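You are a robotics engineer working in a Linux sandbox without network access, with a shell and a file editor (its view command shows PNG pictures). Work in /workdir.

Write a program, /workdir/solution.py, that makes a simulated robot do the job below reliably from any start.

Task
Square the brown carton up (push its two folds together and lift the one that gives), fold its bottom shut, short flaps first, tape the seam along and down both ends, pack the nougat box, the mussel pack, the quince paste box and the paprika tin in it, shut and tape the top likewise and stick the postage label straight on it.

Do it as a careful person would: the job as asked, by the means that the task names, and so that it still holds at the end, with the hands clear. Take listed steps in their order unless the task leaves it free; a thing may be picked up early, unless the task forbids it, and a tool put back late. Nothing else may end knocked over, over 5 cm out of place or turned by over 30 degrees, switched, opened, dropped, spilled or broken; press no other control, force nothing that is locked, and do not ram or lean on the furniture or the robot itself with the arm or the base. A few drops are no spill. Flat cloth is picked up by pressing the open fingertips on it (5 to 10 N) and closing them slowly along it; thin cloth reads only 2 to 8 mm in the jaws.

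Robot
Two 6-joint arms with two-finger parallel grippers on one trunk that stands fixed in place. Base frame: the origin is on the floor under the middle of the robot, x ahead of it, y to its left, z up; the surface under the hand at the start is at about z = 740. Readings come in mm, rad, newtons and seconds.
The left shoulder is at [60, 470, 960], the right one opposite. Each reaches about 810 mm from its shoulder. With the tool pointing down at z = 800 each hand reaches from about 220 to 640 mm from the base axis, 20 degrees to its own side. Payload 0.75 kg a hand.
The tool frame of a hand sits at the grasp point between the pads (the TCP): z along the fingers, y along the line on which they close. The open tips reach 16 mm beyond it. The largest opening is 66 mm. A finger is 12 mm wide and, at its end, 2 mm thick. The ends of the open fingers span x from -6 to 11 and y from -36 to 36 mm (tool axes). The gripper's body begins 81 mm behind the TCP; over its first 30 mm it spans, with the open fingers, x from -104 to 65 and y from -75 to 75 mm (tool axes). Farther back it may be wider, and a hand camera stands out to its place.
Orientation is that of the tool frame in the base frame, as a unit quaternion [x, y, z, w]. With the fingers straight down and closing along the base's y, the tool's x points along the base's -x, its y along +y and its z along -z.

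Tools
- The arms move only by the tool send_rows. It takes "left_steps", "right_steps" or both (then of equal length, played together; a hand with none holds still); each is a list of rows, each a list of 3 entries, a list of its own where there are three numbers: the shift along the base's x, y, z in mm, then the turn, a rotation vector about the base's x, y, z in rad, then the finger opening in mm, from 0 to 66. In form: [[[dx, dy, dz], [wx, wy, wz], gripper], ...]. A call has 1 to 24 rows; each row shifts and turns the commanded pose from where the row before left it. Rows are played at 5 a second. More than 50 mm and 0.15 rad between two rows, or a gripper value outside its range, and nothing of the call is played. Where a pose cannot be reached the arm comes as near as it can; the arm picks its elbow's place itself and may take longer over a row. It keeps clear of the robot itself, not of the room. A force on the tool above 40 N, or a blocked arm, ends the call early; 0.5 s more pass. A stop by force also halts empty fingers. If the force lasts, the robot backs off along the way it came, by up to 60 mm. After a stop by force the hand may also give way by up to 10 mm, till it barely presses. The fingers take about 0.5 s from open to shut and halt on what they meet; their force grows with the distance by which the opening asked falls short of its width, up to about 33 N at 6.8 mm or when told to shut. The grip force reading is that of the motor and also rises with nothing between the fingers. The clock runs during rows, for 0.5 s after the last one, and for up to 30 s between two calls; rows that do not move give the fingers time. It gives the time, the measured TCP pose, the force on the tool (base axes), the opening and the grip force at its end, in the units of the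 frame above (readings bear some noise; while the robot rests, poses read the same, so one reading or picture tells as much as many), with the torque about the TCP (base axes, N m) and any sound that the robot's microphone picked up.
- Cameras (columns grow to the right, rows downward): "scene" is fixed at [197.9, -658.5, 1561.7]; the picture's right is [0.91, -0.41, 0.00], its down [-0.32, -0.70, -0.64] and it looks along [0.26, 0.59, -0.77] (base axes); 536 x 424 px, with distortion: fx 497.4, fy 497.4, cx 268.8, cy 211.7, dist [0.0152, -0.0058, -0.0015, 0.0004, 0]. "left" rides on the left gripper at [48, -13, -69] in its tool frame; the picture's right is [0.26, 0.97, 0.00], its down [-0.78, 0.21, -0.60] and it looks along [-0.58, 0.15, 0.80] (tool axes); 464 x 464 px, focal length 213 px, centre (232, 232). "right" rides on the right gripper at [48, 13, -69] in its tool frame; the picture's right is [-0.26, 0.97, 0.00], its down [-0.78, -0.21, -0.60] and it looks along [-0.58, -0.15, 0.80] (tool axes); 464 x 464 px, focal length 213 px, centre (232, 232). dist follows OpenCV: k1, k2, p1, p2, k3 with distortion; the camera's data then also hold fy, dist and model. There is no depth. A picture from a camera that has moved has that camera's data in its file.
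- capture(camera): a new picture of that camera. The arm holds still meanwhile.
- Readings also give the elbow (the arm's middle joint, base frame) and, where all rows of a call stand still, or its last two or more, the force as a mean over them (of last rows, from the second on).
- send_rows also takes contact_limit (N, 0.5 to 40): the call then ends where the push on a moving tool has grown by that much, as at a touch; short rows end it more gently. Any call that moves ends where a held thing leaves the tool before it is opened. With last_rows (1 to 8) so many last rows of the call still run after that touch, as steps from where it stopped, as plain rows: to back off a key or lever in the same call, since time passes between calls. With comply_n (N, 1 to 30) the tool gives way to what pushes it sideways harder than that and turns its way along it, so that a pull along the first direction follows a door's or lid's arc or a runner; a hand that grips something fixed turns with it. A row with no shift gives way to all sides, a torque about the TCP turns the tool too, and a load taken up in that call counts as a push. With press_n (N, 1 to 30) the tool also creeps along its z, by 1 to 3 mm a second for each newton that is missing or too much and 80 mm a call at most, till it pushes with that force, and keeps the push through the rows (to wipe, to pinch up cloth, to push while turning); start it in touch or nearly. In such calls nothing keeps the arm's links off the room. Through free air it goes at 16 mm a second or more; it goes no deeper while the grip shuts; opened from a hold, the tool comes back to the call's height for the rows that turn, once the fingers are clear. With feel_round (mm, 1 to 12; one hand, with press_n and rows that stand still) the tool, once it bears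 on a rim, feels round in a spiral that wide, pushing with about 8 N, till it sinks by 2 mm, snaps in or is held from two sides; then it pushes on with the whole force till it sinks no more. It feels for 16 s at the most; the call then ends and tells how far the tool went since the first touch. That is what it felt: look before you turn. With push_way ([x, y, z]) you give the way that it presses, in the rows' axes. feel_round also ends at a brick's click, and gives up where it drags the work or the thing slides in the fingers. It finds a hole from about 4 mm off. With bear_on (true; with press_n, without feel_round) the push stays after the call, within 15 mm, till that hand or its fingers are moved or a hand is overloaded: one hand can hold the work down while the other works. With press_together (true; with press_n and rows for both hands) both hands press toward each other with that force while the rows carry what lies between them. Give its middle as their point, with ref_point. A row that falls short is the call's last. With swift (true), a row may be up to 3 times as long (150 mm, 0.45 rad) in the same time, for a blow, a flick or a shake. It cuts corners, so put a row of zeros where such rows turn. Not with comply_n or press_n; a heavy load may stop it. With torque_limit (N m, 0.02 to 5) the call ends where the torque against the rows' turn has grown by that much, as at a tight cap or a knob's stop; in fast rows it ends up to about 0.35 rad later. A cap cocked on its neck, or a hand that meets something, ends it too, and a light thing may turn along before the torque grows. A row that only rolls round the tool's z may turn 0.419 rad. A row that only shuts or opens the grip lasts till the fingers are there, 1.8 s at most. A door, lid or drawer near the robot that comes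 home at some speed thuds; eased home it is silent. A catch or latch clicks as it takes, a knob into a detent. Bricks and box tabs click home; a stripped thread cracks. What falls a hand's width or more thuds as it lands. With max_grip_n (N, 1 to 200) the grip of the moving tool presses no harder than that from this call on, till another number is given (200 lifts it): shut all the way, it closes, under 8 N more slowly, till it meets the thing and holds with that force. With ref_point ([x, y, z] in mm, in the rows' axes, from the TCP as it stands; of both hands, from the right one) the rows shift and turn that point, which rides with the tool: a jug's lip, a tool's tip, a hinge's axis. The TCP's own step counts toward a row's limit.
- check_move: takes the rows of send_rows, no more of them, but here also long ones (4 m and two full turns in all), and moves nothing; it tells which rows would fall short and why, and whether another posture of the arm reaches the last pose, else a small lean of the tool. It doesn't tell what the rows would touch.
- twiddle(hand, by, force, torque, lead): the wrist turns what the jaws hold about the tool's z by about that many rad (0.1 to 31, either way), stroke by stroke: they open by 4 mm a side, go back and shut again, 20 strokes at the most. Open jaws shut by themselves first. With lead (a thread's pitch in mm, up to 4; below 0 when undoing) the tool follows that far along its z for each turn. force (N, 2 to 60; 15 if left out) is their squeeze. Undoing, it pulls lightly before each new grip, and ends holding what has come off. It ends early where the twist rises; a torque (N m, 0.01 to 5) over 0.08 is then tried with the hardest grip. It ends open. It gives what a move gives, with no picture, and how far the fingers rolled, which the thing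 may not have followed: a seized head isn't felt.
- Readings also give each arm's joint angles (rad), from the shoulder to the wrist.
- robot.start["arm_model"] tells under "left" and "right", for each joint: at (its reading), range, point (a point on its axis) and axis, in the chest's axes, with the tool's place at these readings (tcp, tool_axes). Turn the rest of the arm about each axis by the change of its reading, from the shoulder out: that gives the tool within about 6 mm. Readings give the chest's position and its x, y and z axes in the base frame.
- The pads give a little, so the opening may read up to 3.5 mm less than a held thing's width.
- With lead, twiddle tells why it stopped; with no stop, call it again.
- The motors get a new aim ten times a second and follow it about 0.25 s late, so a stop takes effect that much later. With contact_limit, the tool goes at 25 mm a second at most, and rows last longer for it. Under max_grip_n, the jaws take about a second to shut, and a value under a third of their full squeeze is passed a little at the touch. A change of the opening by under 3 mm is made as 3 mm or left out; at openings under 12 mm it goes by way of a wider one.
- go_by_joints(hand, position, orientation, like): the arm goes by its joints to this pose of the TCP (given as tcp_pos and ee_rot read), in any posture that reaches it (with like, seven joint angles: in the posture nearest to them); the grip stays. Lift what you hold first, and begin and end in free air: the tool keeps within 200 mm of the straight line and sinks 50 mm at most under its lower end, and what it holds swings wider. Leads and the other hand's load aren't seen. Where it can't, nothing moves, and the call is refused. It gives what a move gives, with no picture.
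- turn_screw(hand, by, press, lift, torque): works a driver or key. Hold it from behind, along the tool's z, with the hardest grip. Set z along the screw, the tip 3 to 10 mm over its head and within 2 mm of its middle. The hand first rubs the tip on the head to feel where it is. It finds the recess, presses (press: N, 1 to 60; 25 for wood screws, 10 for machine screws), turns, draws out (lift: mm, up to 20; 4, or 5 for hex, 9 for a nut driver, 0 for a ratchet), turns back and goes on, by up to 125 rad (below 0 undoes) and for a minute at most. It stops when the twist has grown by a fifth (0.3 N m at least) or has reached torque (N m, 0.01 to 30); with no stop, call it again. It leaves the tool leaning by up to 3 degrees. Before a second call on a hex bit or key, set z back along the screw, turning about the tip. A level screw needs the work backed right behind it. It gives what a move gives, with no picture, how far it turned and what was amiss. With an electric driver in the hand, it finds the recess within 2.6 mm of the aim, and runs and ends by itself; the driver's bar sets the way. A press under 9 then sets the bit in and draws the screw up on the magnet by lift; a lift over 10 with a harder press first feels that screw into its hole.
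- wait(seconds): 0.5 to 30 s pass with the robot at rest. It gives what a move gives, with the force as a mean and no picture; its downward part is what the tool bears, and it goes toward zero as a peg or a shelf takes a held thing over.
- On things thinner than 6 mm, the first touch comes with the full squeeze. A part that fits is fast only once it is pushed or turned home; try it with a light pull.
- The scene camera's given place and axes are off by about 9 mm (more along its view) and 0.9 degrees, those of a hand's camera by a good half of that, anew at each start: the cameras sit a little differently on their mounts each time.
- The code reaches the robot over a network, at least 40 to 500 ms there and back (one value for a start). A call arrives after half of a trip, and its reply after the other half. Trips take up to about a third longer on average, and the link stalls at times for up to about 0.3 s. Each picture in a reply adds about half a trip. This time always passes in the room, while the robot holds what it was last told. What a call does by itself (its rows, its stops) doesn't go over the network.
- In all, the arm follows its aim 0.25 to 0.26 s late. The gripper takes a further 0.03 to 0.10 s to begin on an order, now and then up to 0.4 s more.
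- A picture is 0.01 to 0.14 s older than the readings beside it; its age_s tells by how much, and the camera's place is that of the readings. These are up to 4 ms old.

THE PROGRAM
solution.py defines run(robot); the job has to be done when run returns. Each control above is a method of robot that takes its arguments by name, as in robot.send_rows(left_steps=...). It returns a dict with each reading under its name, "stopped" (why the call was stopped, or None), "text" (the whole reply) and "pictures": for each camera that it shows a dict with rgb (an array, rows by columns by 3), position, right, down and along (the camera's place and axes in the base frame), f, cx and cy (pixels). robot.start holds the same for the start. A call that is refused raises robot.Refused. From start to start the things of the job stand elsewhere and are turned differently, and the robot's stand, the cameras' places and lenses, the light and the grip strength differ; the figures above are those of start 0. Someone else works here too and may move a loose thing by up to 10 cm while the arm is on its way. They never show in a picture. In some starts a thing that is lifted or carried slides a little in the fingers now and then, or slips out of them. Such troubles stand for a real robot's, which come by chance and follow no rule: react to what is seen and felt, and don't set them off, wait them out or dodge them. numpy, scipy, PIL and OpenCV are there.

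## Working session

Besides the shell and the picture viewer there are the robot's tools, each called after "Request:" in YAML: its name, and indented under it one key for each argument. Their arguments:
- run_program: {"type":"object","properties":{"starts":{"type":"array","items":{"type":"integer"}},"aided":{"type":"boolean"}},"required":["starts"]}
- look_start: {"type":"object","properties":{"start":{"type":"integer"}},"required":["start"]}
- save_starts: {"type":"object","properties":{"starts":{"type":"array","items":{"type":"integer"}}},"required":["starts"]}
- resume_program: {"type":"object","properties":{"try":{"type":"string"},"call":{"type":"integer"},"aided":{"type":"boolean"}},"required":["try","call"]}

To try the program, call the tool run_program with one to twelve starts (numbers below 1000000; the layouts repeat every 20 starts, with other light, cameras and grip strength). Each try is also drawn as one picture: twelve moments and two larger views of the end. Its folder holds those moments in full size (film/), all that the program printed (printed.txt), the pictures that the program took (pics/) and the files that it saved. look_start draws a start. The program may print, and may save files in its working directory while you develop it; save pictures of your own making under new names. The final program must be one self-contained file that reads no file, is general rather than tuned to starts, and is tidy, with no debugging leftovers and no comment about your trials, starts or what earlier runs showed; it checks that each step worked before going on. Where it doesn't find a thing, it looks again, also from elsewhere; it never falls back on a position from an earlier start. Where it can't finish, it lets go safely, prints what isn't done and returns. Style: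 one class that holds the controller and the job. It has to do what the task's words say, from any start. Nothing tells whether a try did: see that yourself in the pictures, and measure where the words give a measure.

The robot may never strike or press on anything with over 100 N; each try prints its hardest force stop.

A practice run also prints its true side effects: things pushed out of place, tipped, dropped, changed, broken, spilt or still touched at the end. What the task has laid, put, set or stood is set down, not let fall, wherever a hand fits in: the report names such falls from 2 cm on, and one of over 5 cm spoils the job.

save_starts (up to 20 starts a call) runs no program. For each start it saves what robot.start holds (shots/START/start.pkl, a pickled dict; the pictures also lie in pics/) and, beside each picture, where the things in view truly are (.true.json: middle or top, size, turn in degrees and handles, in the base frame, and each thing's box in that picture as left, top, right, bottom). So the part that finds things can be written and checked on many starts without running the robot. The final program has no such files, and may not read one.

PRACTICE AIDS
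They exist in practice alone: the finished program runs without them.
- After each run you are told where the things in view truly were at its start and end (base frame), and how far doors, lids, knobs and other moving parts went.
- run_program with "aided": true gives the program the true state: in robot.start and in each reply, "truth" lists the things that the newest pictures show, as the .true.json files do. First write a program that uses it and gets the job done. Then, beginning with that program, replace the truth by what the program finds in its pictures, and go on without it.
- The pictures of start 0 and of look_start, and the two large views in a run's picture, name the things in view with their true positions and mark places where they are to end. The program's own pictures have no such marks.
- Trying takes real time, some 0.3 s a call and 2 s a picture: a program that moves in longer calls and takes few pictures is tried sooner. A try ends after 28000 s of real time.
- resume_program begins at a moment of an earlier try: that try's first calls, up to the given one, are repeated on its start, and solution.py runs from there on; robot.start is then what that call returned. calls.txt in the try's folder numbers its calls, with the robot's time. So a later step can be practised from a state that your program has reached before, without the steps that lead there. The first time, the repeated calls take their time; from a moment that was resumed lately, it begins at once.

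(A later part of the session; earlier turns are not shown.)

```bash
cd /workdir; cat src/15_carton.py src/17_fit.py
```

```text
def tilted(tilt, azimuth):
    """The direction that leans from straight down by tilt toward azimuth (degrees)."""
    t, a = np.radians(np.broadcast_arrays(tilt, azimuth))
    return np.stack([np.sin(t) * np.cos(a), np.sin(t) * np.sin(a), -np.cos(t)], -1)


def grid(*axes):
    return [values.ravel() for values in np.meshgrid(*axes, indexing="ij")]


def changed(record, **changes):
    return Record(**{**vars(record), **changes})


def picked(record, which):
    """Some of the entries of a record of arrays."""
    return Record(**{key: values[which] for key, values in vars(record).items()})


def wall(carton, index):
    """A wall's inner middle, its direction round the carton, its outward normal and its length.

    The carton's x runs along the front wall and its y from the bottom to the top; its angle is
    that of the fold between the front and the left wall, near 0 when flat and 90 when square.
    """
    u, axis, n = carton.rot.T
    e = u * np.cos(np.radians(carton.angle)) + n * np.sin(np.radians(carton.angle))
    along, middle, length = [(u, -e * WIDTH, LENGTH), (e, u * LENGTH, WIDTH),
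                             (-u, e * WIDTH, LENGTH), (-e, -u * LENGTH, WIDTH)][index]
    return Record(middle=carton.pos + middle / 2, along=along, out=np.cross(axis, along), length=length)


def flap(carton, end, index, angle=None):
    """The root of a flap's inner face, the way from there to its edge and its outward normal, folded in by angle."""
    w, up = wall(carton, index), carton.rot[:, 1] * (2 * end - 1)
    angle = np.radians(carton.flaps[end, index] if angle is None else angle)
    way, out = up * np.cos(angle) - w.out * np.sin(angle), w.out * np.cos(angle) + up * np.sin(angle)
    return Record(hinge=w.middle + HINGE[index] * up + BOARD / 2 * (w.out - out), along=w.along, length=w.length - 4,
                  way=way, out=out)


def carton_boxes(carton):
    boxes = {}
    for index in range(4):
        w = wall(carton, index)
        boxes[f"carton wall {index}"] = box(w.middle + w.out * BOARD / 2, (w.length, 2 * HINGE[index], BOARD),
                                            frame(w.out, x=w.along))
        for end in (BOTTOM, TOP):
            f = flap(carton, end, index)
            boxes[f"carton flap {end}{index}"] = box(f.hinge + f.way * FLAP / 2 + f.out * BOARD / 2,
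                                                     (f.length, FLAP, BOARD), frame(f.out, x=f.along))
    return boxes


def carton_points(carton):
    """Points along the rims of a carton's panels."""
    rim = np.array([(x, y, 0) for x in np.linspace(-1, 1, 7) for y in (-1, 1)] + [(-1, 0, 0), (1, 0, 0)])
    return np.vstack([b.centre + rim * b.half @ b.rot.T for b in carton_boxes(carton).values()])


def turned(carton, rot, centre=None):
    """The carton turned about its middle, or about another point."""
    centre = carton.pos if centre is None else centre
    return changed(carton, pos=centre + rot @ (carton.pos - centre), rot=rot @ carton.rot)


def set_on(carton, height):
    """The carton with its lowest point at a height."""
    lowest = min(b.centre[2] - np.abs(b.rot[2]) @ b.half for b in carton_boxes(carton).values())
    return changed(carton, pos=carton.pos + (height - lowest) * Z)


def tipped(carton):
    """The ways in which a carton may lie once it has tipped over one of its lower edges."""
    ways = []
    for way in (sign * axis for axis in carton.rot.T if abs(axis[2]) < 0.5 for sign in (1, -1)):
        reach = ((carton_points(carton) - carton.pos) @ way).max()
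        edge = carton.pos * [1, 1, 0] + reach * way + carton_points(carton)[:, 2].min() * Z
        ways.append(turned(carton, spin(np.cross(Z, way), 90), edge))
    return ways


def put_at(carton, x, y, yaw):
    """The carton moved over the table, with its long walls along yaw or the reverse, whichever is nearer."""
    rot = spin(Z, wrap(yaw - heading(carton.rot[:, 0]), 180)) @ carton.rot
    return changed(carton, pos=vec(x, y, carton.pos[2]), rot=rot)


def on_the_way(start, end, part):
    return changed(turned(start, turn(part * rotvec(end.rot @ start.rot.T))), pos=start.pos + part * (end.pos - start.pos))


def folded(carton, end, angles):
    """The carton with some flaps of one end at other angles."""
    flaps = carton.flaps.copy()
    flaps[end, list(angles)] = list(angles.values())
    return changed(carton, flaps=flaps)


def upper_end(carton):
    return TOP if carton.rot[2, 1] > 0 else BOTTOM


def lid(carton):
    """The middle of a standing carton's upper face, the seam's way ahead, and the way to its left."""
    ahead = carton.rot[:, 0] * np.sign(carton.rot[0, 0])
    return carton.pos + Z * (HINGE[FRONT] + BOARD / 2), ahead, np.cross(Z, ahead)


def top_spots(carton):
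    """Places on the upper face of a flat or a shut carton that bear a fingertip."""
    up = np.argmax(np.abs(carton.rot[2]))
    half = vec(165, 108, BOARD) if carton.angle < 20 else vec(HALF_LONG, HINGE[FRONT] + BOARD / 2, HALF_WIDE)
    half[np.arange(3) != up] -= 20 * (carton.angle >= 20)
    parts = np.insert(np.column_stack(grid(*[np.linspace(-1, 1, 5)] * 2)), up, np.sign(carton.rot[2, up]), axis=1)
    return carton.pos + parts * half @ carton.rot.T


def long_sides(carton):
    """The long wall on each hand's side."""
    left = FRONT if wall(carton, FRONT).out @ lid(carton)[2] > 0 else BACK
    return {"left": left, "right": 2 - left}


def tool_options(tilts, azimuths):
    """Tool rotations that lean toward azimuths, either way up, with the tilt, azimuth and roll of each."""
    tilt, azimuth, roll = grid(tilts, azimuths, [0, 180])
    return frame(tilted(tilt, azimuth), x=-Z) @ spin(Z, roll), tilt, azimuth, roll


def touching(point, normal, rot, gap=0.0):
    """The TCP where the fingertips touch a face at point."""
    corners = np.array([(x, y * (gap / 2 + 2), 0) for x in (-6, 7) for y in (-1, 1)])
    return point - rot @ TIP + normal * np.max(-(normal @ rot) @ corners.T, -1)[..., None]


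def crowding(hand, pos, rot, carton):
    """The cost of tool poses at which the hand, but for its fingers, comes near a carton."""
    body = hand_balls(hand, 0)[1]
    centres = pos[..., None, :] + body[:, :3] @ np.swapaxes(rot, -1, -2)
    room = np.min([(box_distance(b, centres) - body[:, 3]).min(-1) for b in carton_boxes(carton).values()], 0)
    return np.where(room > 2, np.maximum(12 - room, 0) / 4, np.inf)


def on_flap(f, side, rot, reach=52.0):
    """The TCP where shut fingers meet a flap's outer (side 1) or inner face, with their tips or their flank."""
    normal, fingers = side * f.out, rot[..., 2]
    slope = np.minimum(np.arctan2(-fingers @ normal, -fingers @ f.way) - np.radians(22), 0)[..., None]
    edge = f.hinge + f.out * BOARD * (side > 0) + FLAP * f.way
    return touching(edge - (FLAP - reach) * (f.way * np.cos(slope) + normal * np.sin(slope)), normal, rot)


def astride(f, skew, roll):
    """Tool rotations with the fingers on both sides of a flap, skewed in its plane."""
    skew = np.radians(skew)[:, None]
    return frame(f.along * np.sin(skew) - f.way * np.cos(skew), y=f.out) @ spin(Z, roll)


def box_grips(size, pitches, offsets, rolls=(0,), skews=(0,)):
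    """Tool poses, in the axes of a box that stands on its origin, that take it by its long sides; and their cost.

    Fingers that come rolled or skewed turn the box as they shut: held is the pose that is likely afterward.
    """
    pitch, offset, roll, skew, flip = grid(pitches, offsets, rolls, skews, [0, 180])
    slope = np.radians(np.abs(roll))
    height = np.minimum(size[2] - max(13, size[2] / 3) + 6 * np.abs(np.sin(np.radians(pitch))),
                        size[2] - 7 - (size[1] / 2 + 8) * np.tan(slope))
    tips = np.outer(offset, X) + np.outer(height, Z)
    rot, held = (spin(Z, flip + part * skew) @ spin(X, part * roll) @ spin(Y, pitch) @ frame(-Z, x=-X) for part in (1, 0.4))
    cost = np.abs(pitch) / 15 + np.abs(offset) / 12 + np.abs(roll) / 5 + np.abs(skew) / 6
    return picked(Record(pos=tips - rot @ TIP, rot=rot, held_pos=tips - held @ TIP, held_rot=held, cost=cost),
                  height > OPEN / 2 * np.sin(slope))


def gun_hold():
    """How the tool is turned in the gun's own axes while it holds the handle."""
    return frame(tilted(45, 0), x=X)


def gun_load():
    return np.vstack([fill(b, 20) for b in gun_boxes(-GUN_GRIP @ gun_hold(), gun_hold().T).values()])


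def gun_pose(carton, along, above, lean):
    """The tool pose that has the gun's roller at a place over the seam, with the gun leaning back by lean."""
    top, ahead, left = lid(carton)
    rot = spin(-left, float(lean)) @ np.column_stack([-Z, ahead, -left])
    return top + along * ahead + above * Z + rot @ (GUN_GRIP - ROLLER), rot @ gun_hold()


def carton_shape(carton):
    """The edges of a carton as it is folded, with its origin below its middle at zero height."""
    carton, edges = changed(carton, pos=carton.pos * Z), []
    for index in range(4):
        w = wall(carton, index)
        corners = w.middle + np.outer([-0.5, 0.5, 0.5, -0.5], w.along * w.length)
        corners += np.outer([-1, -1, 1, 1], carton.rot[:, 1] * HINGE[index])
        edges += [strokes(corners + face, np.roll(corners, 1, 0) + face, 14) for face in (0, BOARD * w.out)]
        edges += [flap_edges(carton, end, index, rim=carton.flaps[end, index] < 80 or index % 2) for end in (BOTTOM, TOP)]
    return Record(boxes=list(carton_boxes(carton).values()), edges=np.vstack(edges), spots=np.zeros((0, 9)))


def flap_edges(carton, end, index, angle=None, rim=True):
    """The edges of both faces of a flap; the rim of a long flap that is shut may lie under tape."""
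    f = flap(carton, end, index, angle)
    root = f.hinge + np.outer((-0.5, 0.5), f.along * f.length)
    edge = root + FLAP * f.way
    starts, ends = np.array([root[0], edge[1], edge[0]][:2 + rim]), np.array([edge[0], root[1], edge[1]][:2 + rim])
    return np.vstack([strokes(starts + face, ends + face, 14) for face in (0, BOARD * f.out)])


def fit_flap(carton, end, index, views, span):
    """The angle at which a flap's edges show best, near the one it is thought to have."""
    angles = carton.flaps[end, index] + np.arange(-span, span + 1, 3.0)
    edges = np.array([flap_edges(carton, end, index, angle) for angle in angles])
    others = [b for name, b in carton_boxes(carton).items() if name != f"carton flap {end}{index}"]
    total = np.zeros(len(angles))
    for view in views:
        votes, known = edge_votes(view, edges[..., :3], edges[..., 3:], 1)
        total += ((votes - 0.15 * known) * ~hidden(edges[..., :3], view.pos, others)).mean(-1)
    return angles[np.argmax(total - 0.001 * np.abs(angles - carton.flaps[end, index]))]


def fit_carton(guess, views, reach=24.0, swing=12.0, loose=(), shear=0.0):
    """The carton that fits the views best near a guess, and how well it fits.

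    The flaps of the ends in loose may stand at other angles than guessed, and the folds may be
    off by up to shear degrees.
    """
    def at(carton, place):
        return changed(turned(carton, spin(Z, place[3])), pos=place[:3] + carton.pos * Z)

    def polish(carton, first):
        fit = refine(carton_shape(carton), vec(*carton.pos[:2], 0, 0), views, first=first)
        return changed(at(carton, fit.place), score=fit.edge)

    def sheared(carton, by):
        lowest = carton_points(carton)[:, 2].min()
        carton = changed(carton, angle=carton.angle + by)
        carton = turned(carton, spin(Z, by / 3 * carton.rot[2, 1]))
        return changed(carton, pos=carton.pos + (lowest - carton_points(carton)[:, 2].min()) * Z)

    shifts, starts = np.arange(-reach, reach + 1, 8.0), []
    places = np.column_stack(grid(guess.pos[0] + shifts, guess.pos[1] + shifts, [0], np.arange(-swing, swing + 1, 4.0)))
    for by in np.arange(-(shear // 10), shear // 10 + 1) * 10:
        carton = sheared(guess, by)
        shape = carton_shape(carton)
        shape.edges = shape.edges[::3]
        edge = agreement(shape, places, views, 0, vec(*guess.pos[:2], 0, 0))[0]
        for _ in range(3):
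            place = places[np.argmax(edge)]
            starts.append((edge.max(), at(carton, place)))
            edge[(norm(places[:, :2] - place[:2]) < 14) & (np.abs(places[:, 3] - place[3]) < 9)] = -1
    fits = []
    for _, carton in sorted(starts, key=lambda start: -start[0])[:3]:
        carton = polish(carton, 0)
        for span, step in ((60, 4.0), (15, 1.5)):
            for end in loose:
                carton = folded(carton, end, {i: fit_flap(carton, end, i, views, span) for i in range(4)})
            carton = max([polish(sheared(carton, by), 1) for by in ((0, -step, step) if shear else (0,))],
                         key=lambda fit: fit.score)
        fits.append(carton)
    return max(fits, key=lambda fit: fit.score)
```

```bash
cd /workdir; cat src/30_eyes.py src/35_handling.py
```

```text
    # ------------------------------------------------------------------ looking

    def view(self, camera, picture):
        """A picture with its camera's data, and with the parts that show the robot's arms marked."""
        focal, centre = vec(picture["f"], picture.get("fy", picture["f"])), vec(picture["cx"], picture["cy"])
        pos, rot = vec(*picture["position"]), np.column_stack([picture[axis] for axis in ("right", "down", "along")])
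        view = Record(camera=camera, rgb=picture["rgb"], focal=focal, centre=centre, mount=(pos, rot))
        inside = np.ones(view.rgb.shape[:2], np.float32)
        if "dist" in picture:
            lens = np.array([[focal[0], 0, centre[0]], [0, focal[1], centre[1]], [0, 0, 1]]), vec(*picture["dist"])
            view.rgb, inside = cv2.undistort(view.rgb, *lens), cv2.erode(cv2.undistort(inside, *lens), np.ones((7, 7)))
        if camera in SIDE:
            tool_pos, tool_rot = self.read_pose(camera)
            view.mount, view.joints = ((pos - tool_pos) @ tool_rot, tool_rot.T @ rot), self.reading(camera)
        view.pos, view.rot = true_camera(view, self.errors[camera])
        balls = []
        for hand in SIDE:
            centres, radii, _ = self.balls(hand, self.joints(hand), self.gap(hand))
            upper_arm = np.linspace(shoulder(hand), links(hand, self.joints(hand))[0], 8)
            balls += [np.column_stack([centres, 1.05 * radii + 3]), np.insert(upper_arm, 3, 55, axis=1)]
        balls = np.vstack(balls)
        view.clear = open_sight(view, balls[:, :3], balls[:, 3]) * (inside > 0.99)
        return self.develop(view) if self.white else view

    def develop(self, view):
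        view.pos, view.rot = true_camera(view, self.errors[view.camera])
        white, gain = self.white[view.camera]
        view.tone = (tones(view.rgb) - white) * gain
        view.edges = edge_fields(view)
        return view

    def snapshot(self, camera):
        return self.view(camera, self.call("capture", camera=camera)["pictures"][camera])

    def camera_poses(self, hand, eye, rot):
        """The tool poses that put a hand's camera at places."""
        rot = rot @ self.mount[hand][1].T
        return eye - rot @ self.mount[hand][0], rot

    def peek(self, hand, target, azimuth, elevation=55.0, distance=300.0):
        """Takes a picture of target from about that side of it and that far off."""
        aside, higher, roll = grid([-40, -20, 0, 20, 40], [-12, 0, 12, 24], np.arange(0, 360, 30))
        ways = tilted(np.maximum(90 - elevation - higher, 5), azimuth + aside + 180)
        rot = frame(ways, x=np.cross(ways, Z)) @ spin(Z, roll) @ spin(-X, 16)
        pos, rot = self.camera_poses(hand, target - distance * ways, rot)
        stroke = self.choose(hand, pos[:, None], rot[:, None], np.abs(aside) / 30 + np.abs(higher) / 15, 40, 15)
        self.begin(stroke, busy=self.pushing())
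        return self.snapshot(hand)

    def look(self, target, attempt=0, hands=SIDE, distance=300.0):
        """Pictures of a place from the hands that are free and can get there, and from the scene camera."""
        views = []
        for hand in hands:
            if hand not in self.held and not self.push[hand].any():
                azimuth = 180 + SIDE[hand] * (55, 100, 20)[attempt % 3]
                try:
                    views.append(self.peek(hand, target, azimuth, (55, 62, 70)[attempt % 3], distance))
                except RuntimeError:
                    continue
        return views + [self.snapshot("scene")]

    def survey(self):
        """Looks all over the table, and learns from the pictures how the joints and the cameras are off."""
        self.world["unknown table"] = box((600, 0, TABLE + 40), (2000, 2400, 170))
        self.world["unknown back"] = box((800, 0, TABLE + 110), (400, 2400, 330))
        for hand in SIDE:
            self.mount[hand] = self.view(hand, self.robot.start["pictures"][hand]).mount
            self.by_joints(hand, self.joints(hand))
        self.rest("right")
        views = []
        for hand in SIDE:
            for *eye, x, y, roll in SURVEY[hand]:
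                rot = frame(vec(x, y, TABLE) - eye, y=-X) @ spin(Z, roll)
                self.travel(hand, inverse(hand, *self.camera_poses(hand, vec(*eye), rot)))
                views.append(self.snapshot(hand))
            self.rest(hand)
        views.append(self.snapshot("scene"))
        self.errors = calibrate(views, matches(views))
        self.offset = {hand: self.errors[hand][:6] for hand in SIDE}
        self.white = {camera: colour_cast([v for v in views if v.camera == camera]) for camera in CAMERAS}
        del self.world["unknown table"], self.world["unknown back"]
        self.map_table([self.develop(view) for view in views])

    def map_table(self, views):
        """Finds everything on the table."""
        def find(shape, low, high, z, yaws, tries=4):
            return search(shape, views, low, high, self.table + z, np.arange(*yaws), tries)

        shapes = {name: solid(*GOODS[name]) for name in GOODS}
        fits = {name: find(shape, (180, -250), (720, 500), TRAY, (0, 180, 15)) for name, shape in shapes.items()}
        heights = [refine(shapes[name], fit.place, views, True, 1).place[2] - TRAY for name, fit in fits.items()]
        shapes["label"], shapes["gun"] = label_shape(), gun_shape()
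        fits["label"] = find(shapes["label"], (180, -250), (720, 500), TRAY + FEEDER[2], (0, 360, 12))
        heights += [refine(shapes["label"], fits["label"].place, views, True, 1).place[2] - TRAY - FEEDER[2]] * 2
        fits["gun"] = find(shapes["gun"], (250, -850), (680, -250), TRAY + 29, (0, 360, 10))
        self.table = np.median(heights)
        self.world["table"] = box((600, 0, self.table - 50), (2000, 2400, 100))
        for name, fit in fits.items():
            fit = refine(shapes[name], fit.place + (self.table - TABLE) * vec(0, 0, 1, 0), views, first=1)
            self.note(name, shapes[name], fit.place)
        middle = np.mean([self.things[name].place[:2] for name in (*GOODS, "label")], 0)
        for name, size, near in (("board of goods", (235, 330, TRAY), middle),
                                 ("board of gun", (330, 160, TRAY), self.things["gun"].place[:2])):
            place = find(tray_shape(size), near - 60, near + 60, 0, (0, 180, 6), 8).place
            self.world[name] = box(place[:3] + TRAY / 2 * Z, size, spin(Z, place[3]))
        basin = find(tray_shape((220, 300, 70), "yellow"), (600, -600), (950, 500), 0, (-30, 30, 6))
        if basin.edge > 0.25:
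            for name, size in (("basin", (225, 305, 75)), ("basin cloth", (170, 200, 120))):
                self.world[name] = box(basin.place[:3] + size[2] / 2 * Z, size, spin(Z, basin.place[3]))
        leaflet = find(leaflet_shape(), (480, -600), (850, 300), 0, (-30, 30, 5))
        if leaflet.edge > 0.3:
            self.world["leaflet"] = leaflet_box(leaflet.place)
        self.table_edge = find(table_edge_shape(), (100, -200), (400, -199), 0, (0, 1)).place[0]
        self.place_flat(find(flat_shape(), (250, -550), (680, 150), 0, (0, 360, 6)))

    def note(self, name, shape, place):
        """Records where a thing is."""
        self.things[name] = Record(shape=shape, place=place)
        pos, rot = place[:3], spin(Z, place[3])
        if name == "gun":
            self.world.update(gun_boxes(pos, rot))
        elif name == "label":
            self.world["label"] = box(pos, (*LABEL, 1), rot)
            if pos[2] < self.table + TRAY + FEEDER[2] + 8:
                self.world["feeder"] = box(pos + rot @ vec(26, 0, -FEEDER[2] / 2), FEEDER, rot)
        else:
            self.world[name] = box(pos + shape.boxes[0].centre, 2 * shape.boxes[0].half, rot)

    def spot(self, name, views):
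        """Finds a thing again in some views, where it was or not far off; gives how far it has moved, or None."""
        thing = self.things[name]
        fit = refine(thing.shape, thing.place, views)
        if fit.edge < 0.5 or fit.colour < 0.1:
            near = thing.place[:2]
            other = search(thing.shape, views, near - 130, near + 130, thing.place[2], np.arange(0, 360, 12))
            fit = max(fit, other, key=lambda fit: fit.score)
        if fit.edge < 0.38 or fit.colour < 0.1 or fit.score < 0.55:
            return None
        self.note(name, thing.shape, fit.place)
        return norm(fit.place[:2] - thing.place[:2]) + abs(wrap(fit.place[3] - thing.place[3], 180))

    def find_again(self, name, near=None):
        """Looks for a thing from one side after another until it is found."""
        views = []
        for attempt in range(3):
            views += self.look(self.things[name].place[:3], attempt)
            if self.spot(name, views) is not None:
                return
        raise RuntimeError(f"the {name} is not to be found")

    def imagine(self, carton):
        self.world.update(carton_boxes(carton))
        for name in self.inside:
            place, size = self.slot(carton, name), self.size_of(name)
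            self.world["carton with " + name] = box(place[:3] + size[2] / 2 * Z, size, spin(Z, place[3]))

    def believe(self, carton):
        self.carton = carton
        self.imagine(carton)

    def place_flat(self, fit):
        self.believe(Record(pos=fit.place[:3] + BOARD * Z, rot=spin(Z, fit.place[3]), angle=0.0, flaps=np.zeros((2, 4))))

    def see_flat(self):
        """Finds the carton while it lies flat; tells whether it does."""
        near, views = self.carton.pos[:2], []
        for attempt in range(2):
            views += self.look(vec(*near, self.table), attempt, distance=340)
            yaws = heading(self.carton.rot[:, 0]) + np.arange(-48, 49, 6)
            fit = search(flat_shape(), views, near - 130, near + 130, self.table, yaws)
            if fit.edge > 0.45 and fit.colour > 0.5:
                self.place_flat(fit)
                return True
        return False

    def see_carton(self, guess=None, hands=SIDE, **freedom):
        """Finds the carton, which should be much like the guess."""
        self.believe(set_on(guess or self.carton, self.table))
        views = []
        for attempt, (reach, swing) in enumerate(((64 if len(self.sealed) > 1 else 24, 12), (72, 28))):
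            views += self.look(self.carton.pos + 30 * Z, attempt, hands, 320)
            carton = self.match_carton([self.carton], views, reach=reach, swing=swing, **freedom)
            if carton.score > (LIKELY if attempt else SURE):
                self.believe(carton)
                return carton
        raise RuntimeError("the carton is not as it should be")

    def check_carton(self, views):
        """Raises an error if the views show the carton elsewhere than it is thought to be."""
        carton = self.match_carton([self.carton], views, reach=0, swing=0)
        if carton.score < LIKELY:
            other = self.match_carton([self.carton], views, reach=112, swing=20)
            carton = other if other.score > carton.score + 0.1 else carton
        if carton.score > SURE and norm(carton_points(carton) - carton_points(self.carton)).mean() > 9:
            self.believe(carton)
            raise RuntimeError("the carton has moved")

    def see_anyhow(self, before):
        """Finds the carton when it may be as it was before a step, or as it should be after it, or have fallen."""
        guesses = [self.carton] + [before] * (before is not self.carton)
        if any(guess.angle < 60 and abs(guess.rot[2, 1]) < 0.5 for guess in guesses) and self.see_flat():
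            return
        guesses = [set_on(changed(guess, angle=max(guess.angle, 45.0)), self.table) for guess in guesses]
        self.world["carton somewhere"] = box(before.pos, (300, 300, 2 * (self.table + 250 - before.pos[2])))
        views = []
        try:
            for attempt, (reach, swing) in enumerate(((40, 12), (88, 28), (128, 44))):
                views += self.look(before.pos * [1, 1, 0] + (self.table + 100) * Z, attempt, distance=360)
                carton = self.match_carton(guesses, views, reach=reach, swing=swing, loose={BOTTOM, TOP} - self.sealed,
                                           shear=30 * (before.angle < 80))
                if carton.score > (SURE, SURE, LIKELY)[attempt]:
                    self.believe(carton)
                    return
                if not attempt:
                    guesses += [set_on(way, self.table) for way in tipped(guesses[-1])]
        finally:
            del self.world["carton somewhere"]
        raise RuntimeError("the carton is not to be found")

    @staticmethod
    def match_carton(guesses, views, **freedom):
        return max((fit_carton(guess, views, **freedom) for guess in guesses), key=lambda fit: fit.score)
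    # ------------------------------------------------------------------ taking things and letting go
    # A stroke that takes a thing begins: over it, close to it, at it, lifted a little, lifted clear.

    def approach(self, name, plan):
        """Brings a hand close to a thing, with a last look on the way; gives the stroke that plan made for it."""
        for _ in range(4):
            stroke = plan()
            self.begin(stroke, busy=self.pushing())
            moved = self.spot(name, [self.snapshot(stroke.hand)])
            if moved is None:
                self.find_again(name)
            elif moved < 15:
                stroke, before = plan(), stroke
                if stroke.hand == before.hand and np.abs(stroke.q[0] - before.q[0]).max() < 0.6:
                    self.trace([stroke], [1])
                    self.settle(stroke.hand, tolerance=1.5)
                    return stroke
        raise RuntimeError(f"the {name} cannot be got at")

    def set_about(self, *strokes):
        """Takes hands to the starts of strokes at the carton, and makes sure that it has stayed where it was."""
        self.begin(*strokes)
        self.settle(*(stroke.hand for stroke in strokes))
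        self.check_carton([self.snapshot(camera) for camera in CAMERAS])

    def pinch_flap(self):
        self.set_grip("right", 0, max_grip_n=200)
        if not 0.8 < self.gap("right") < 8:
            self.set_grip("right", 36)
            raise RuntimeError("the flap was missed")

    def grasp(self, name, stroke, width, force, balls):
        """Goes on to a thing, grips it and lifts it."""
        hand = stroke.hand
        self.trace([stroke], [2], 10)
        if norm(self.pose(hand)[0] - stroke.pos[2]) > 9:
            raise RuntimeError(f"the fingers did not get round the {name}")
        self.settle(hand)
        self.set_grip(hand, 0, 5, max_grip_n=force)
        if abs(self.gap(hand) - width) > 4.5:
            self.set_grip(hand, stroke.opening)
            raise RuntimeError(f"the {name} was missed")
        self.held[hand], self.load[hand] = name, balls
        self.homes.setdefault(name, (stroke, self.things[name]))
        self.world = {key: b for key, b in self.world.items() if not key.startswith(name)}
        self.trace([stroke], [3], 6)
        self.trace([stroke], [4], 15)

    def let_go(self, hand, opening):
        self.homes.pop(self.held[hand])
        self.set_grip(hand, opening, 4)
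        self.unload(hand)

    def unload(self, hand):
        self.load[hand], self.point[hand] = np.zeros((0, 4)), TIP
        return self.held.pop(hand)

    def put_back(self, hand):
        """Sets what a hand holds down where it was taken from."""
        name = self.held[hand]
        stroke, thing = self.homes[name]
        self.travel(hand, stroke.q[4], pace=0.7)
        self.trace([stroke], [3])
        self.settle(hand)
        self.glide({hand: [(stroke.pos[2] - 3 * Z, stroke.rot[2])]}, 6)
        self.let_go(hand, stroke.opening)
        self.note(name, thing.shape, thing.place)
        self.trace([stroke], [1, 0])

    def withdraw(self, hand):
        """Stops a hand pushing or pinching, and backs it off by the freest way."""
        if self.push[hand].any():
            self.press({hand: np.zeros(3)}, 2)
        if hand not in self.held:
            self.point[hand] = TIP
        if hand not in self.held and 1.5 < self.gap(hand) < 36:
            self.set_grip(hand, 36)
        pos, rot = self.goal(hand)
        if self.clearance(hand, self.joints(hand)) > 30:
            return
        back = -rot[:, 2]
        ways = unit(np.array([Z, back, Z + back, Z + 2 * back * [1, 1, 0], 3 * Z + back]))
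        q = inverse(hand, pos + ways[:, None] * np.linspace(10, 70, 5)[:, None], np.broadcast_to(rot, (5, 5, 3, 3)),
                    self.aim[hand][4] + self.offset[hand][4] < 0)
        room = np.where(np.isnan(q).any((1, 2)), -np.inf, self.clearance(hand, np.nan_to_num(q)).sum(-1))
        self.shift(hand, 70 * ways[np.argmax(room)], step=15)

    def free_hands(self):
        """Gets both hands clear and empty; gives the names of things that have slipped from them."""
        lost = [self.unload(hand) for hand in list(self.held) if self.held[hand] != "label" and self.gap(hand) < 10]
        for step in (self.withdraw, self.withdraw, self.put_back):
            for hand in ("right", "left"):
                if step == self.withdraw or hand in self.held:
                    with suppress(*self.troubles):
                        step(hand)
        return lost

    def attempt(self, step, *arguments):
        """Tries a step; where it fails, frees the hands and looks how things stand."""
        before, readings = self.carton, self.now
        try:
            step(*arguments)
        except self.troubles as trouble:
            print(f"{step.__name__}: {trouble}")
            if self.now is readings:
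                return
            for name in self.free_hands():
                self.find_again(name, np.mean([self.tip(hand) for hand in SIDE], 0))
            self.see_anyhow(before)
```

```bash
cd /workdir; cat src/40_places.py src/50_square.py
```

```text
    # ------------------------------------------------------------------ finding room for the carton

    def room_for(self, points):
        """How far sets of points stay from the other things, and from hanging too far over the table's edge."""
        room = np.where(points[..., 2] < self.table + 15, points[..., 0] - self.table_edge + 40, 100)
        for name, b in self.world.items():
            if not name.startswith(("carton", "table")):
                room = np.minimum(room, box_distance(b, points))
        return room.min(-1)

    def strain(self, plan, carton):
        """How hard it would be to carry out a plan with the carton there."""
        room = self.room_for(carton_points(carton))
        self.imagine(carton)
        try:
            return sum(stroke.strain for stroke in plan(carton)) + 0.2 * max(25 - room, 0) if room > -3 else np.inf
        except RuntimeError:
            return np.inf
        finally:
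            self.imagine(self.carton)

    def best_place(self, plan, usual, spread):
        """The carton at the place (x, y, yaw) that suits a plan best, here or about the usual one, and the strain there."""
        points = carton_points(put_at(self.carton, 0, 0, 0))
        here = vec(*self.carton.pos[:2], usual[2] + wrap(heading(self.carton.rot[:, 0]) - usual[2], 180))
        best, least, spread = here, self.strain(plan, self.carton), vec(*spread)
        for turn_of_search in range(12):
            wide = np.isinf(least) or not turn_of_search
            places = self.rng.normal(size=(900, 3)) * spread * np.linspace(0, 1, 900)[:, None] ** 0.25
            places += np.array([usual, usual, here] * 300) if wide else best
            room = self.room_for(placed(points, np.insert(places, 2, 0, axis=1)))
            for place in places[room > 3][:40 if wide else 16]:
                strain = self.strain(plan, put_at(self.carton, *place))
                if strain < least:
                    best, least = place, strain
            spread = spread * (1 if np.isinf(least) else 0.6)
            if spread[1] < 8:
                break
        if np.isinf(least):
            raise RuntimeError("there is no room to work on the carton")
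        return best, least

    def bring(self, plan, move, usual, spread=(35, 60, 10), slack=2.5):
        """Moves the carton until it stands well for a plan."""
        place, least = self.best_place(plan, usual, spread)
        for attempt in range(7):
            if self.strain(plan, self.carton) < least + slack + attempt:
                return
            self.attempt(move, put_at(self.carton, *place))

    def reach_toward(self, plan, target):
        """Plans to move the carton to a target, or else as near as it can go; gives where to, and the strokes."""
        def to_go(carton):
            return norm(carton.pos - target.pos) + 150 * norm(rotvec(carton.rot @ target.rot.T))

        def room(carton):
            return min(self.room_for(carton_points(on_the_way(self.carton, carton, part))) for part in (0.25, 0.5, 0.75, 1))

        stops = [on_the_way(self.carton, target, part) for part in (1, 0.75, 0.5, 0.3)]
        stops += [put_at(stop, *vec(*stop.pos[:2], heading(stop.rot[:, 0])) + self.rng.normal(size=3) * (25, 25, 5))
                  for stop in stops * 12]
        least = min(room(self.carton), 2) - 2
        for there in sorted(stops, key=to_go):
            if to_go(there) < 0.85 * to_go(self.carton) and room(there) > least:
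                with suppress(RuntimeError):
                    return there, plan(self.carton, there)
        raise RuntimeError("the carton cannot be moved there")

    def plan_drag(self, carton, target, hands=SIDE):
        """A fingertip of each hand presses on top of the carton; the right one alone can shift it, but not turn it."""
        strokes, tops = [], [top_spots(on_the_way(carton, target, part)) for part in (0, 0, 0, 0.5, 1, 1)]
        off = tops[0] - tops[0].mean(0)
        cost = (norm(off).max() - norm(off)) / 60 if len(hands) > 1 else norm(off)
        for hand in hands:
            rot, tilt, _, _ = tool_options([5, 18, 28, 37, 46], heading(carton.pos - shoulder(hand)) + np.arange(-80, 81, 20))
            i, k = grid(np.arange(len(rot)), np.arange(len(off)))
            pos = np.stack([touching(top[k] + z * Z, Z, rot[i]) for top, z in zip(tops, (50, 8, 0, 0, 0, 60))], 1)
            strokes.append(self.choose(hand, pos, rot[i, None], tilt[i] / 15 + cost[k], 15, opening=0,
                                       touch=("table", "carton", "board"), beside=strokes and strokes[0]))
            taken = off[k[strokes[-1].index]]
            cost = np.where(norm(off - taken) > 100, norm(off + taken) / 50, np.inf)
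        return strokes

    def drag(self, target):
        """Slides the flat or the shut carton over the table under the fingertips."""
        try:
            there, strokes = self.reach_toward(self.plan_drag, target)
        except RuntimeError:
            there, strokes = self.reach_toward(lambda *ends: self.plan_drag(*ends, ["right"]),
                                               changed(target, rot=self.carton.rot))
        hands = [stroke.hand for stroke in strokes]
        self.set_about(*strokes)
        self.trace(strokes, [1])
        self.settle(*hands)
        self.trace(strokes, [2], 3, pushes=dict.fromkeys(hands, -(11 if self.inside else 5) * Z))
        self.trace(strokes, [3, 4], 8)
        self.believe(there)
        self.press(dict.fromkeys(hands, np.zeros(3)), 2)
        self.trace(strokes, [5])
        if there.angle < 20:
            self.see_anyhow(there)
        else:
            self.see_carton()

    def plan_carry(self, carton, target):
        end, poses, costs = upper_end(carton), [], []
        side, skew, roll = grid([-40, -20, 0, 20, 40], [-45, -30, -15, 0, 15, 30, 45], [0, 180])
        for index in (FRONT, BACK):
            path = []
            for part, lift, back in ((0, 0, 40), (0, 0, 0), (0, 6, 0), (0.33, 6, 0), (0.67, 6, 0), (1, 6, 0), (1, 0, 0),
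                                     (1, 0, 45)):
                f = flap(on_the_way(carton, target, part), end, index)
                rot = astride(f, skew, roll)
                pos = f.hinge + f.way * (FLAP - 12) + f.out * BOARD / 2 + np.outer(side, f.along)
                path.append((pos + lift * Z - back * rot[..., 2], rot))
            poses.append(stacked(path))
            costs.append(crowding("right", *path[1], carton) + np.abs(skew) / 30 + np.abs(side) / 30)
        pos, rot = map(np.concatenate, zip(*poses))
        return self.choose("right", pos, rot, np.concatenate(costs), opening=36, ignore=("carton",))

    def carry(self, target):
        """Moves the open carton by one of its long flaps."""
        there, stroke = self.reach_toward(self.plan_carry, target)
        self.set_about(stroke)
        self.trace([stroke], [1], 15)
        self.pinch_flap()
        self.trace([stroke], range(2, 7), 15)
        self.believe(there)
        self.set_grip("right", 36)
        self.trace([stroke], [7])
        self.see_carton(loose=[upper_end(there)])
    # ------------------------------------------------------------------ squaring the carton up

    def plan_open(self, flat):
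        """The left tips stop one fold and later its wall; a tip of the right hand pushes the other fold and lifts it."""
        along, across, _ = flat.rot.T
        fold = flat.pos * [1, 1, 0] + self.table * Z - ((LENGTH + WIDTH) / 2 + 10) * along
        tilt, aside, side, roll = grid([21, 25, 29], np.arange(-40, 41, 10), [-36, -18, 0, 18, 36], [0, 180])
        rot, raised = (frame(np.outer(np.tan(np.radians(lean)), along) + np.outer(np.tan(np.radians(aside)), across) - Z,
                             x=along) @ spin(Z, roll) for lean in (tilt, tilt * 0 + 33))
        left_side = np.outer(side, across)
        low = touching(fold + left_side, -along, rot) + touching(np.zeros(3), Z, rot) + rot @ TIP
        early, late, right_side, roll = grid([12, 18, 24], [25, 35, 45], [-36, 0, 36], [0, 180])
        left, right, cost = [], [], 0.0

        def pad(ahead, height, part):
            tool = frame(tilted(early + part * (late - early), heading(-along)), y=along)
            point = fold + ahead * along + np.outer(right_side, across) + height * Z
            right.append((point - tool @ (TIP + OPEN / 2 * Y), tool @ spin(Z, roll)))

        for ahead, height in ((377, 45), (377, 0), (352, 0)):
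            left.append((low + height * Z, rot))
            pad(ahead, height, 0)
        for angle, push, climb in ((13, 3, 0), (35, 3, 0), (55, 6, 0), (70, 6, 22), (85, 6, 42), (100, 6, 58), (85, 3, 58),
                                   (70, 0, 58), (52, -4, 58)):
            carton = self.opened(flat, angle)
            w = wall(carton, LEFT)
            point = w.middle + left_side + BOARD * w.out + (WIDTH / 2 - climb) * w.along
            left.append((touching(point, w.out, raised), raised) if climb else (low, rot))
            cost = np.maximum(cost, crowding("left", *left[-1], carton))
            way = vec(LENGTH + WIDTH * np.cos(np.radians(angle)), WIDTH * np.sin(np.radians(angle)))
            pad(*(way - push * unit(way) - (0, 5)), np.clip((angle - 14) / 50, 0, 1))
        left.append((left[-1][0] + 70 * Z - 30 * along, raised))
        pad(LENGTH + 135, 185, 1)
        cost = cost + np.abs(tilt - 25) / 4 + np.abs(aside) / 15 + np.abs(side) / 30
        limits = dict(want=12, least=0, touch=("table", "board"), ignore=("carton",))
        return [self.choose("left", *stacked(left), cost, opening=0, **limits),
                self.choose("right", *stacked(right), np.abs(early - 18) / 6 + np.abs(late - 35) / 15 + np.abs(right_side) / 30,
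                            **limits)]

    def opened(self, flat, angle=54.0):
        """The carton as it should lie once it is opened."""
        back = 10 + WIDTH / 2 * (1 - np.cos(np.radians(angle)))
        return set_on(changed(flat, pos=flat.pos - back * flat.rot[:, 0], angle=angle), self.table)

    def buckle(self, strokes, along):
        """Squeezes the folds together and lifts one; tells whether the carton gave. If not, the hands go back."""
        def squeeze(force):
            return {hand: -force * SIDE[hand] * along for hand in SIDE}

        def span():
            return norm(self.tip("left") - self.tip("right"))

        self.trace(strokes, [2], 4)
        self.press(squeeze(6))
        flat = span()
        self.trace(strokes, [3], 6, pushes=squeeze(12))
        self.press(squeeze(21), 6)
        self.trace(strokes, [4], 7, pushes=squeeze(5))
        if span() < flat - 8:
            return True
        self.trace(strokes, [2], 10, pushes=squeeze(0))
        return False

    def open_up(self):
        flat, strokes = self.carton, self.plan_open(self.carton)
        (left, right), along = strokes, flat.rot[:, 0]
        self.set_about(*strokes)
        self.point["right"] = TIP + OPEN / 2 * Y * np.sign(along @ right.rot[1] @ Y)
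        self.glide({s.hand: [(s.pos[1] + 10 * Z, s.rot[1]), (s.pos[1] - 6 * Z, s.rot[1])] for s in strokes}, 7)
        for stroke in strokes:
            stroke.pos[:, 2] += self.pose(stroke.hand)[0][2] - stroke.pos[1, 2]
        for higher in (8.5, -2, 4, -5.5):
            right.pos[:, 2] += higher
            self.trace(strokes, [1])
            self.settle("right", tolerance=0.8)
            if self.buckle(strokes, along):
                break
        else:
            self.trace(strokes, [1, 0])
            raise RuntimeError("the carton did not open")
        self.trace(strokes, [5], 7, pushes=dict.fromkeys(SIDE, np.zeros(3)))
        self.trace(strokes, range(6, 9), 7)
        self.call("wait", seconds=3)
        self.trace(strokes, range(9, 12), 7)
        self.believe(self.opened(flat))
        self.trace(strokes, [12])
        self.point["right"] = TIP
        self.see_carton(shear=30)

    def plan_stand(self, lying, target):
        """The right hand lifts the upper flap of the near end until the carton stands on its far end."""
        along = lying.rot[:, 0]
        far = flap(target, TOP, FRONT)
        pivot = far.hinge + FLAP * far.way
        side, skew, bend, roll = grid([-60, -30, 0, 30], np.arange(-75, 76, 15), [0, 10, 20, 30], [0, 180])
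        start = turned(target, spin(along, 90), pivot)

        def pinch(carton, bend):
            f = flap(carton, BOTTOM, BACK, 0)
            rot = spin(f.along, bend)
            return (f.hinge + rot @ (f.way * (FLAP - 10) + f.out * BOARD / 2) + np.outer(side, f.along),
                    rot @ astride(f, skew, roll))

        pos, rot = pinch(lying, 0 * bend)[0], pinch(lying, bend)[1]
        path = [(pos - 45 * rot[..., 2], rot), (pos, rot), pinch(lying, bend)]
        for angle in (15, 30, 45, 60, 75, 90):
            carton = turned(target, spin(along, 90 - angle), pivot)
            carton.pos = carton.pos + (lying.pos - start.pos) * max(1 - angle / 60, 0) + 10 * Z * (angle < 60)
            path.append(pinch(carton, bend * max(1 - angle / 45, 0)))
        path.append((path[-1][0] - 45 * path[-1][1][..., 2], path[-1][1]))
        cost = crowding("right", *path[1], lying) + crowding("right", *path[-2], target)
        cost += bend / 12 + np.abs(skew) / 50 + np.abs(side + 15) / 50
        return [self.choose("right", *stacked(path), cost, opening=44, ignore=("carton",))]

    def stood(self, lying):
        carton = set_on(turned(lying, spin(lying.rot[:, 0], -90)), self.table)
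        return changed(carton, pos=carton.pos + X * (np.clip(carton.pos[0], self.table_edge + 120, 420) - carton.pos[0]))

    def stand_up(self):
        target = self.stood(self.carton)
        stroke, = self.plan_stand(self.carton, target)
        self.set_about(stroke)
        self.trace([stroke], [1], 15)
        self.trace([stroke], [2], 5, grips={"right": 14})
        self.pinch_flap()
        self.trace([stroke], range(3, 9), 15)
        self.believe(target)
        self.set_grip("right", 36)
        self.trace([stroke], [9])
        self.see_carton(shear=30)

    def plan_bend(self, carton):
        """The right hand holds the back wall by its flap while the left one pushes the folds well past square."""
        angles = [carton.angle] * 2 + list(np.linspace(carton.angle, 150, 7)[1:]) + [115, 90, 72, 72]
        side, skew, roll = grid([-40, -20, 0, 20], [-30, -15, 0, 15, 30, 45], [0, 180])
        tilt, aside, left_roll = grid([40, 50, 60], [-30, -15, 0, 15, 30], [0, 180])
        right, left, right_cost, left_cost = [], [], 0.0, 0.0
        for j, angle in enumerate(angles):
            there, off = changed(carton, angle=angle), 45 * (j in (0, len(angles) - 1))
            f = flap(there, BOTTOM, BACK, 0)
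            rot = astride(f, skew, roll)
            right.append((f.hinge + f.way * (FLAP - 16) + f.out * BOARD / 2 + np.outer(side, f.along)
                          - off * rot[..., 2], rot))
            f = flap(there, BOTTOM, LEFT, 0)
            rot = frame(tilted(tilt, heading(carton.rot[:, 0] - f.out) + aside), x=-Z) @ spin(Z, left_roll)
            point = f.hinge + 35 * f.way + 36 * f.along + f.out * (BOARD + 10 * (j < 2 or j > 9)) + off * (Z + 0.4 * f.out)
            left.append((touching(point, f.out, rot), rot))
            if j in (1, 4, 7):
                right_cost = np.maximum(right_cost, crowding("right", *right[-1], there))
                left_cost = np.maximum(left_cost, crowding("left", *left[-1], there))
        right = self.choose("right", *stacked(right), right_cost + np.abs(skew - 10) / 30 + np.abs(side + 20) / 40,
                            opening=36, ignore=("carton",))
        left = self.choose("left", *stacked(left), left_cost + np.abs(tilt - 50) / 15 + np.abs(aside) / 30,
                           opening=0, ignore=("carton",), beside=right)
        return [right, left]

    def bend_square(self):
        strokes = self.plan_bend(self.carton)
        self.set_about(*strokes)
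        self.trace(strokes, [1], 15)
        self.pinch_flap()
        self.trace(strokes, range(2, 8), 8)
        self.call("wait", seconds=5)
        self.trace(strokes, range(8, 11), 10)
        self.believe(changed(self.carton, angle=76.0))
        self.set_grip("right", 36)
        self.trace(strokes, [11])
        self.see_carton(shear=20, loose=[BOTTOM])

    def square_up(self):
        def whole_plan(flat):
            lying = self.opened(flat)
            return self.plan_open(flat) + self.plan_stand(lying, self.stood(lying))

        for _ in range(12):
            if self.carton.angle < 20 and self.carton.rot[2, 2] > 0.9:
                self.bring(whole_plan, self.drag, (420, -230, -75), (45, 70, 20))
                self.attempt(self.open_up)
            elif self.carton.rot[2, 1] > -0.9:
                self.attempt(self.stand_up)
            elif self.carton.angle < 68:
                self.bring(self.plan_bend, self.carry, (*self.carton.pos[:2], heading(self.carton.rot[:, 0])))
                self.attempt(self.bend_square)
            else:
                return
        raise RuntimeError("the carton does not stand square")
```

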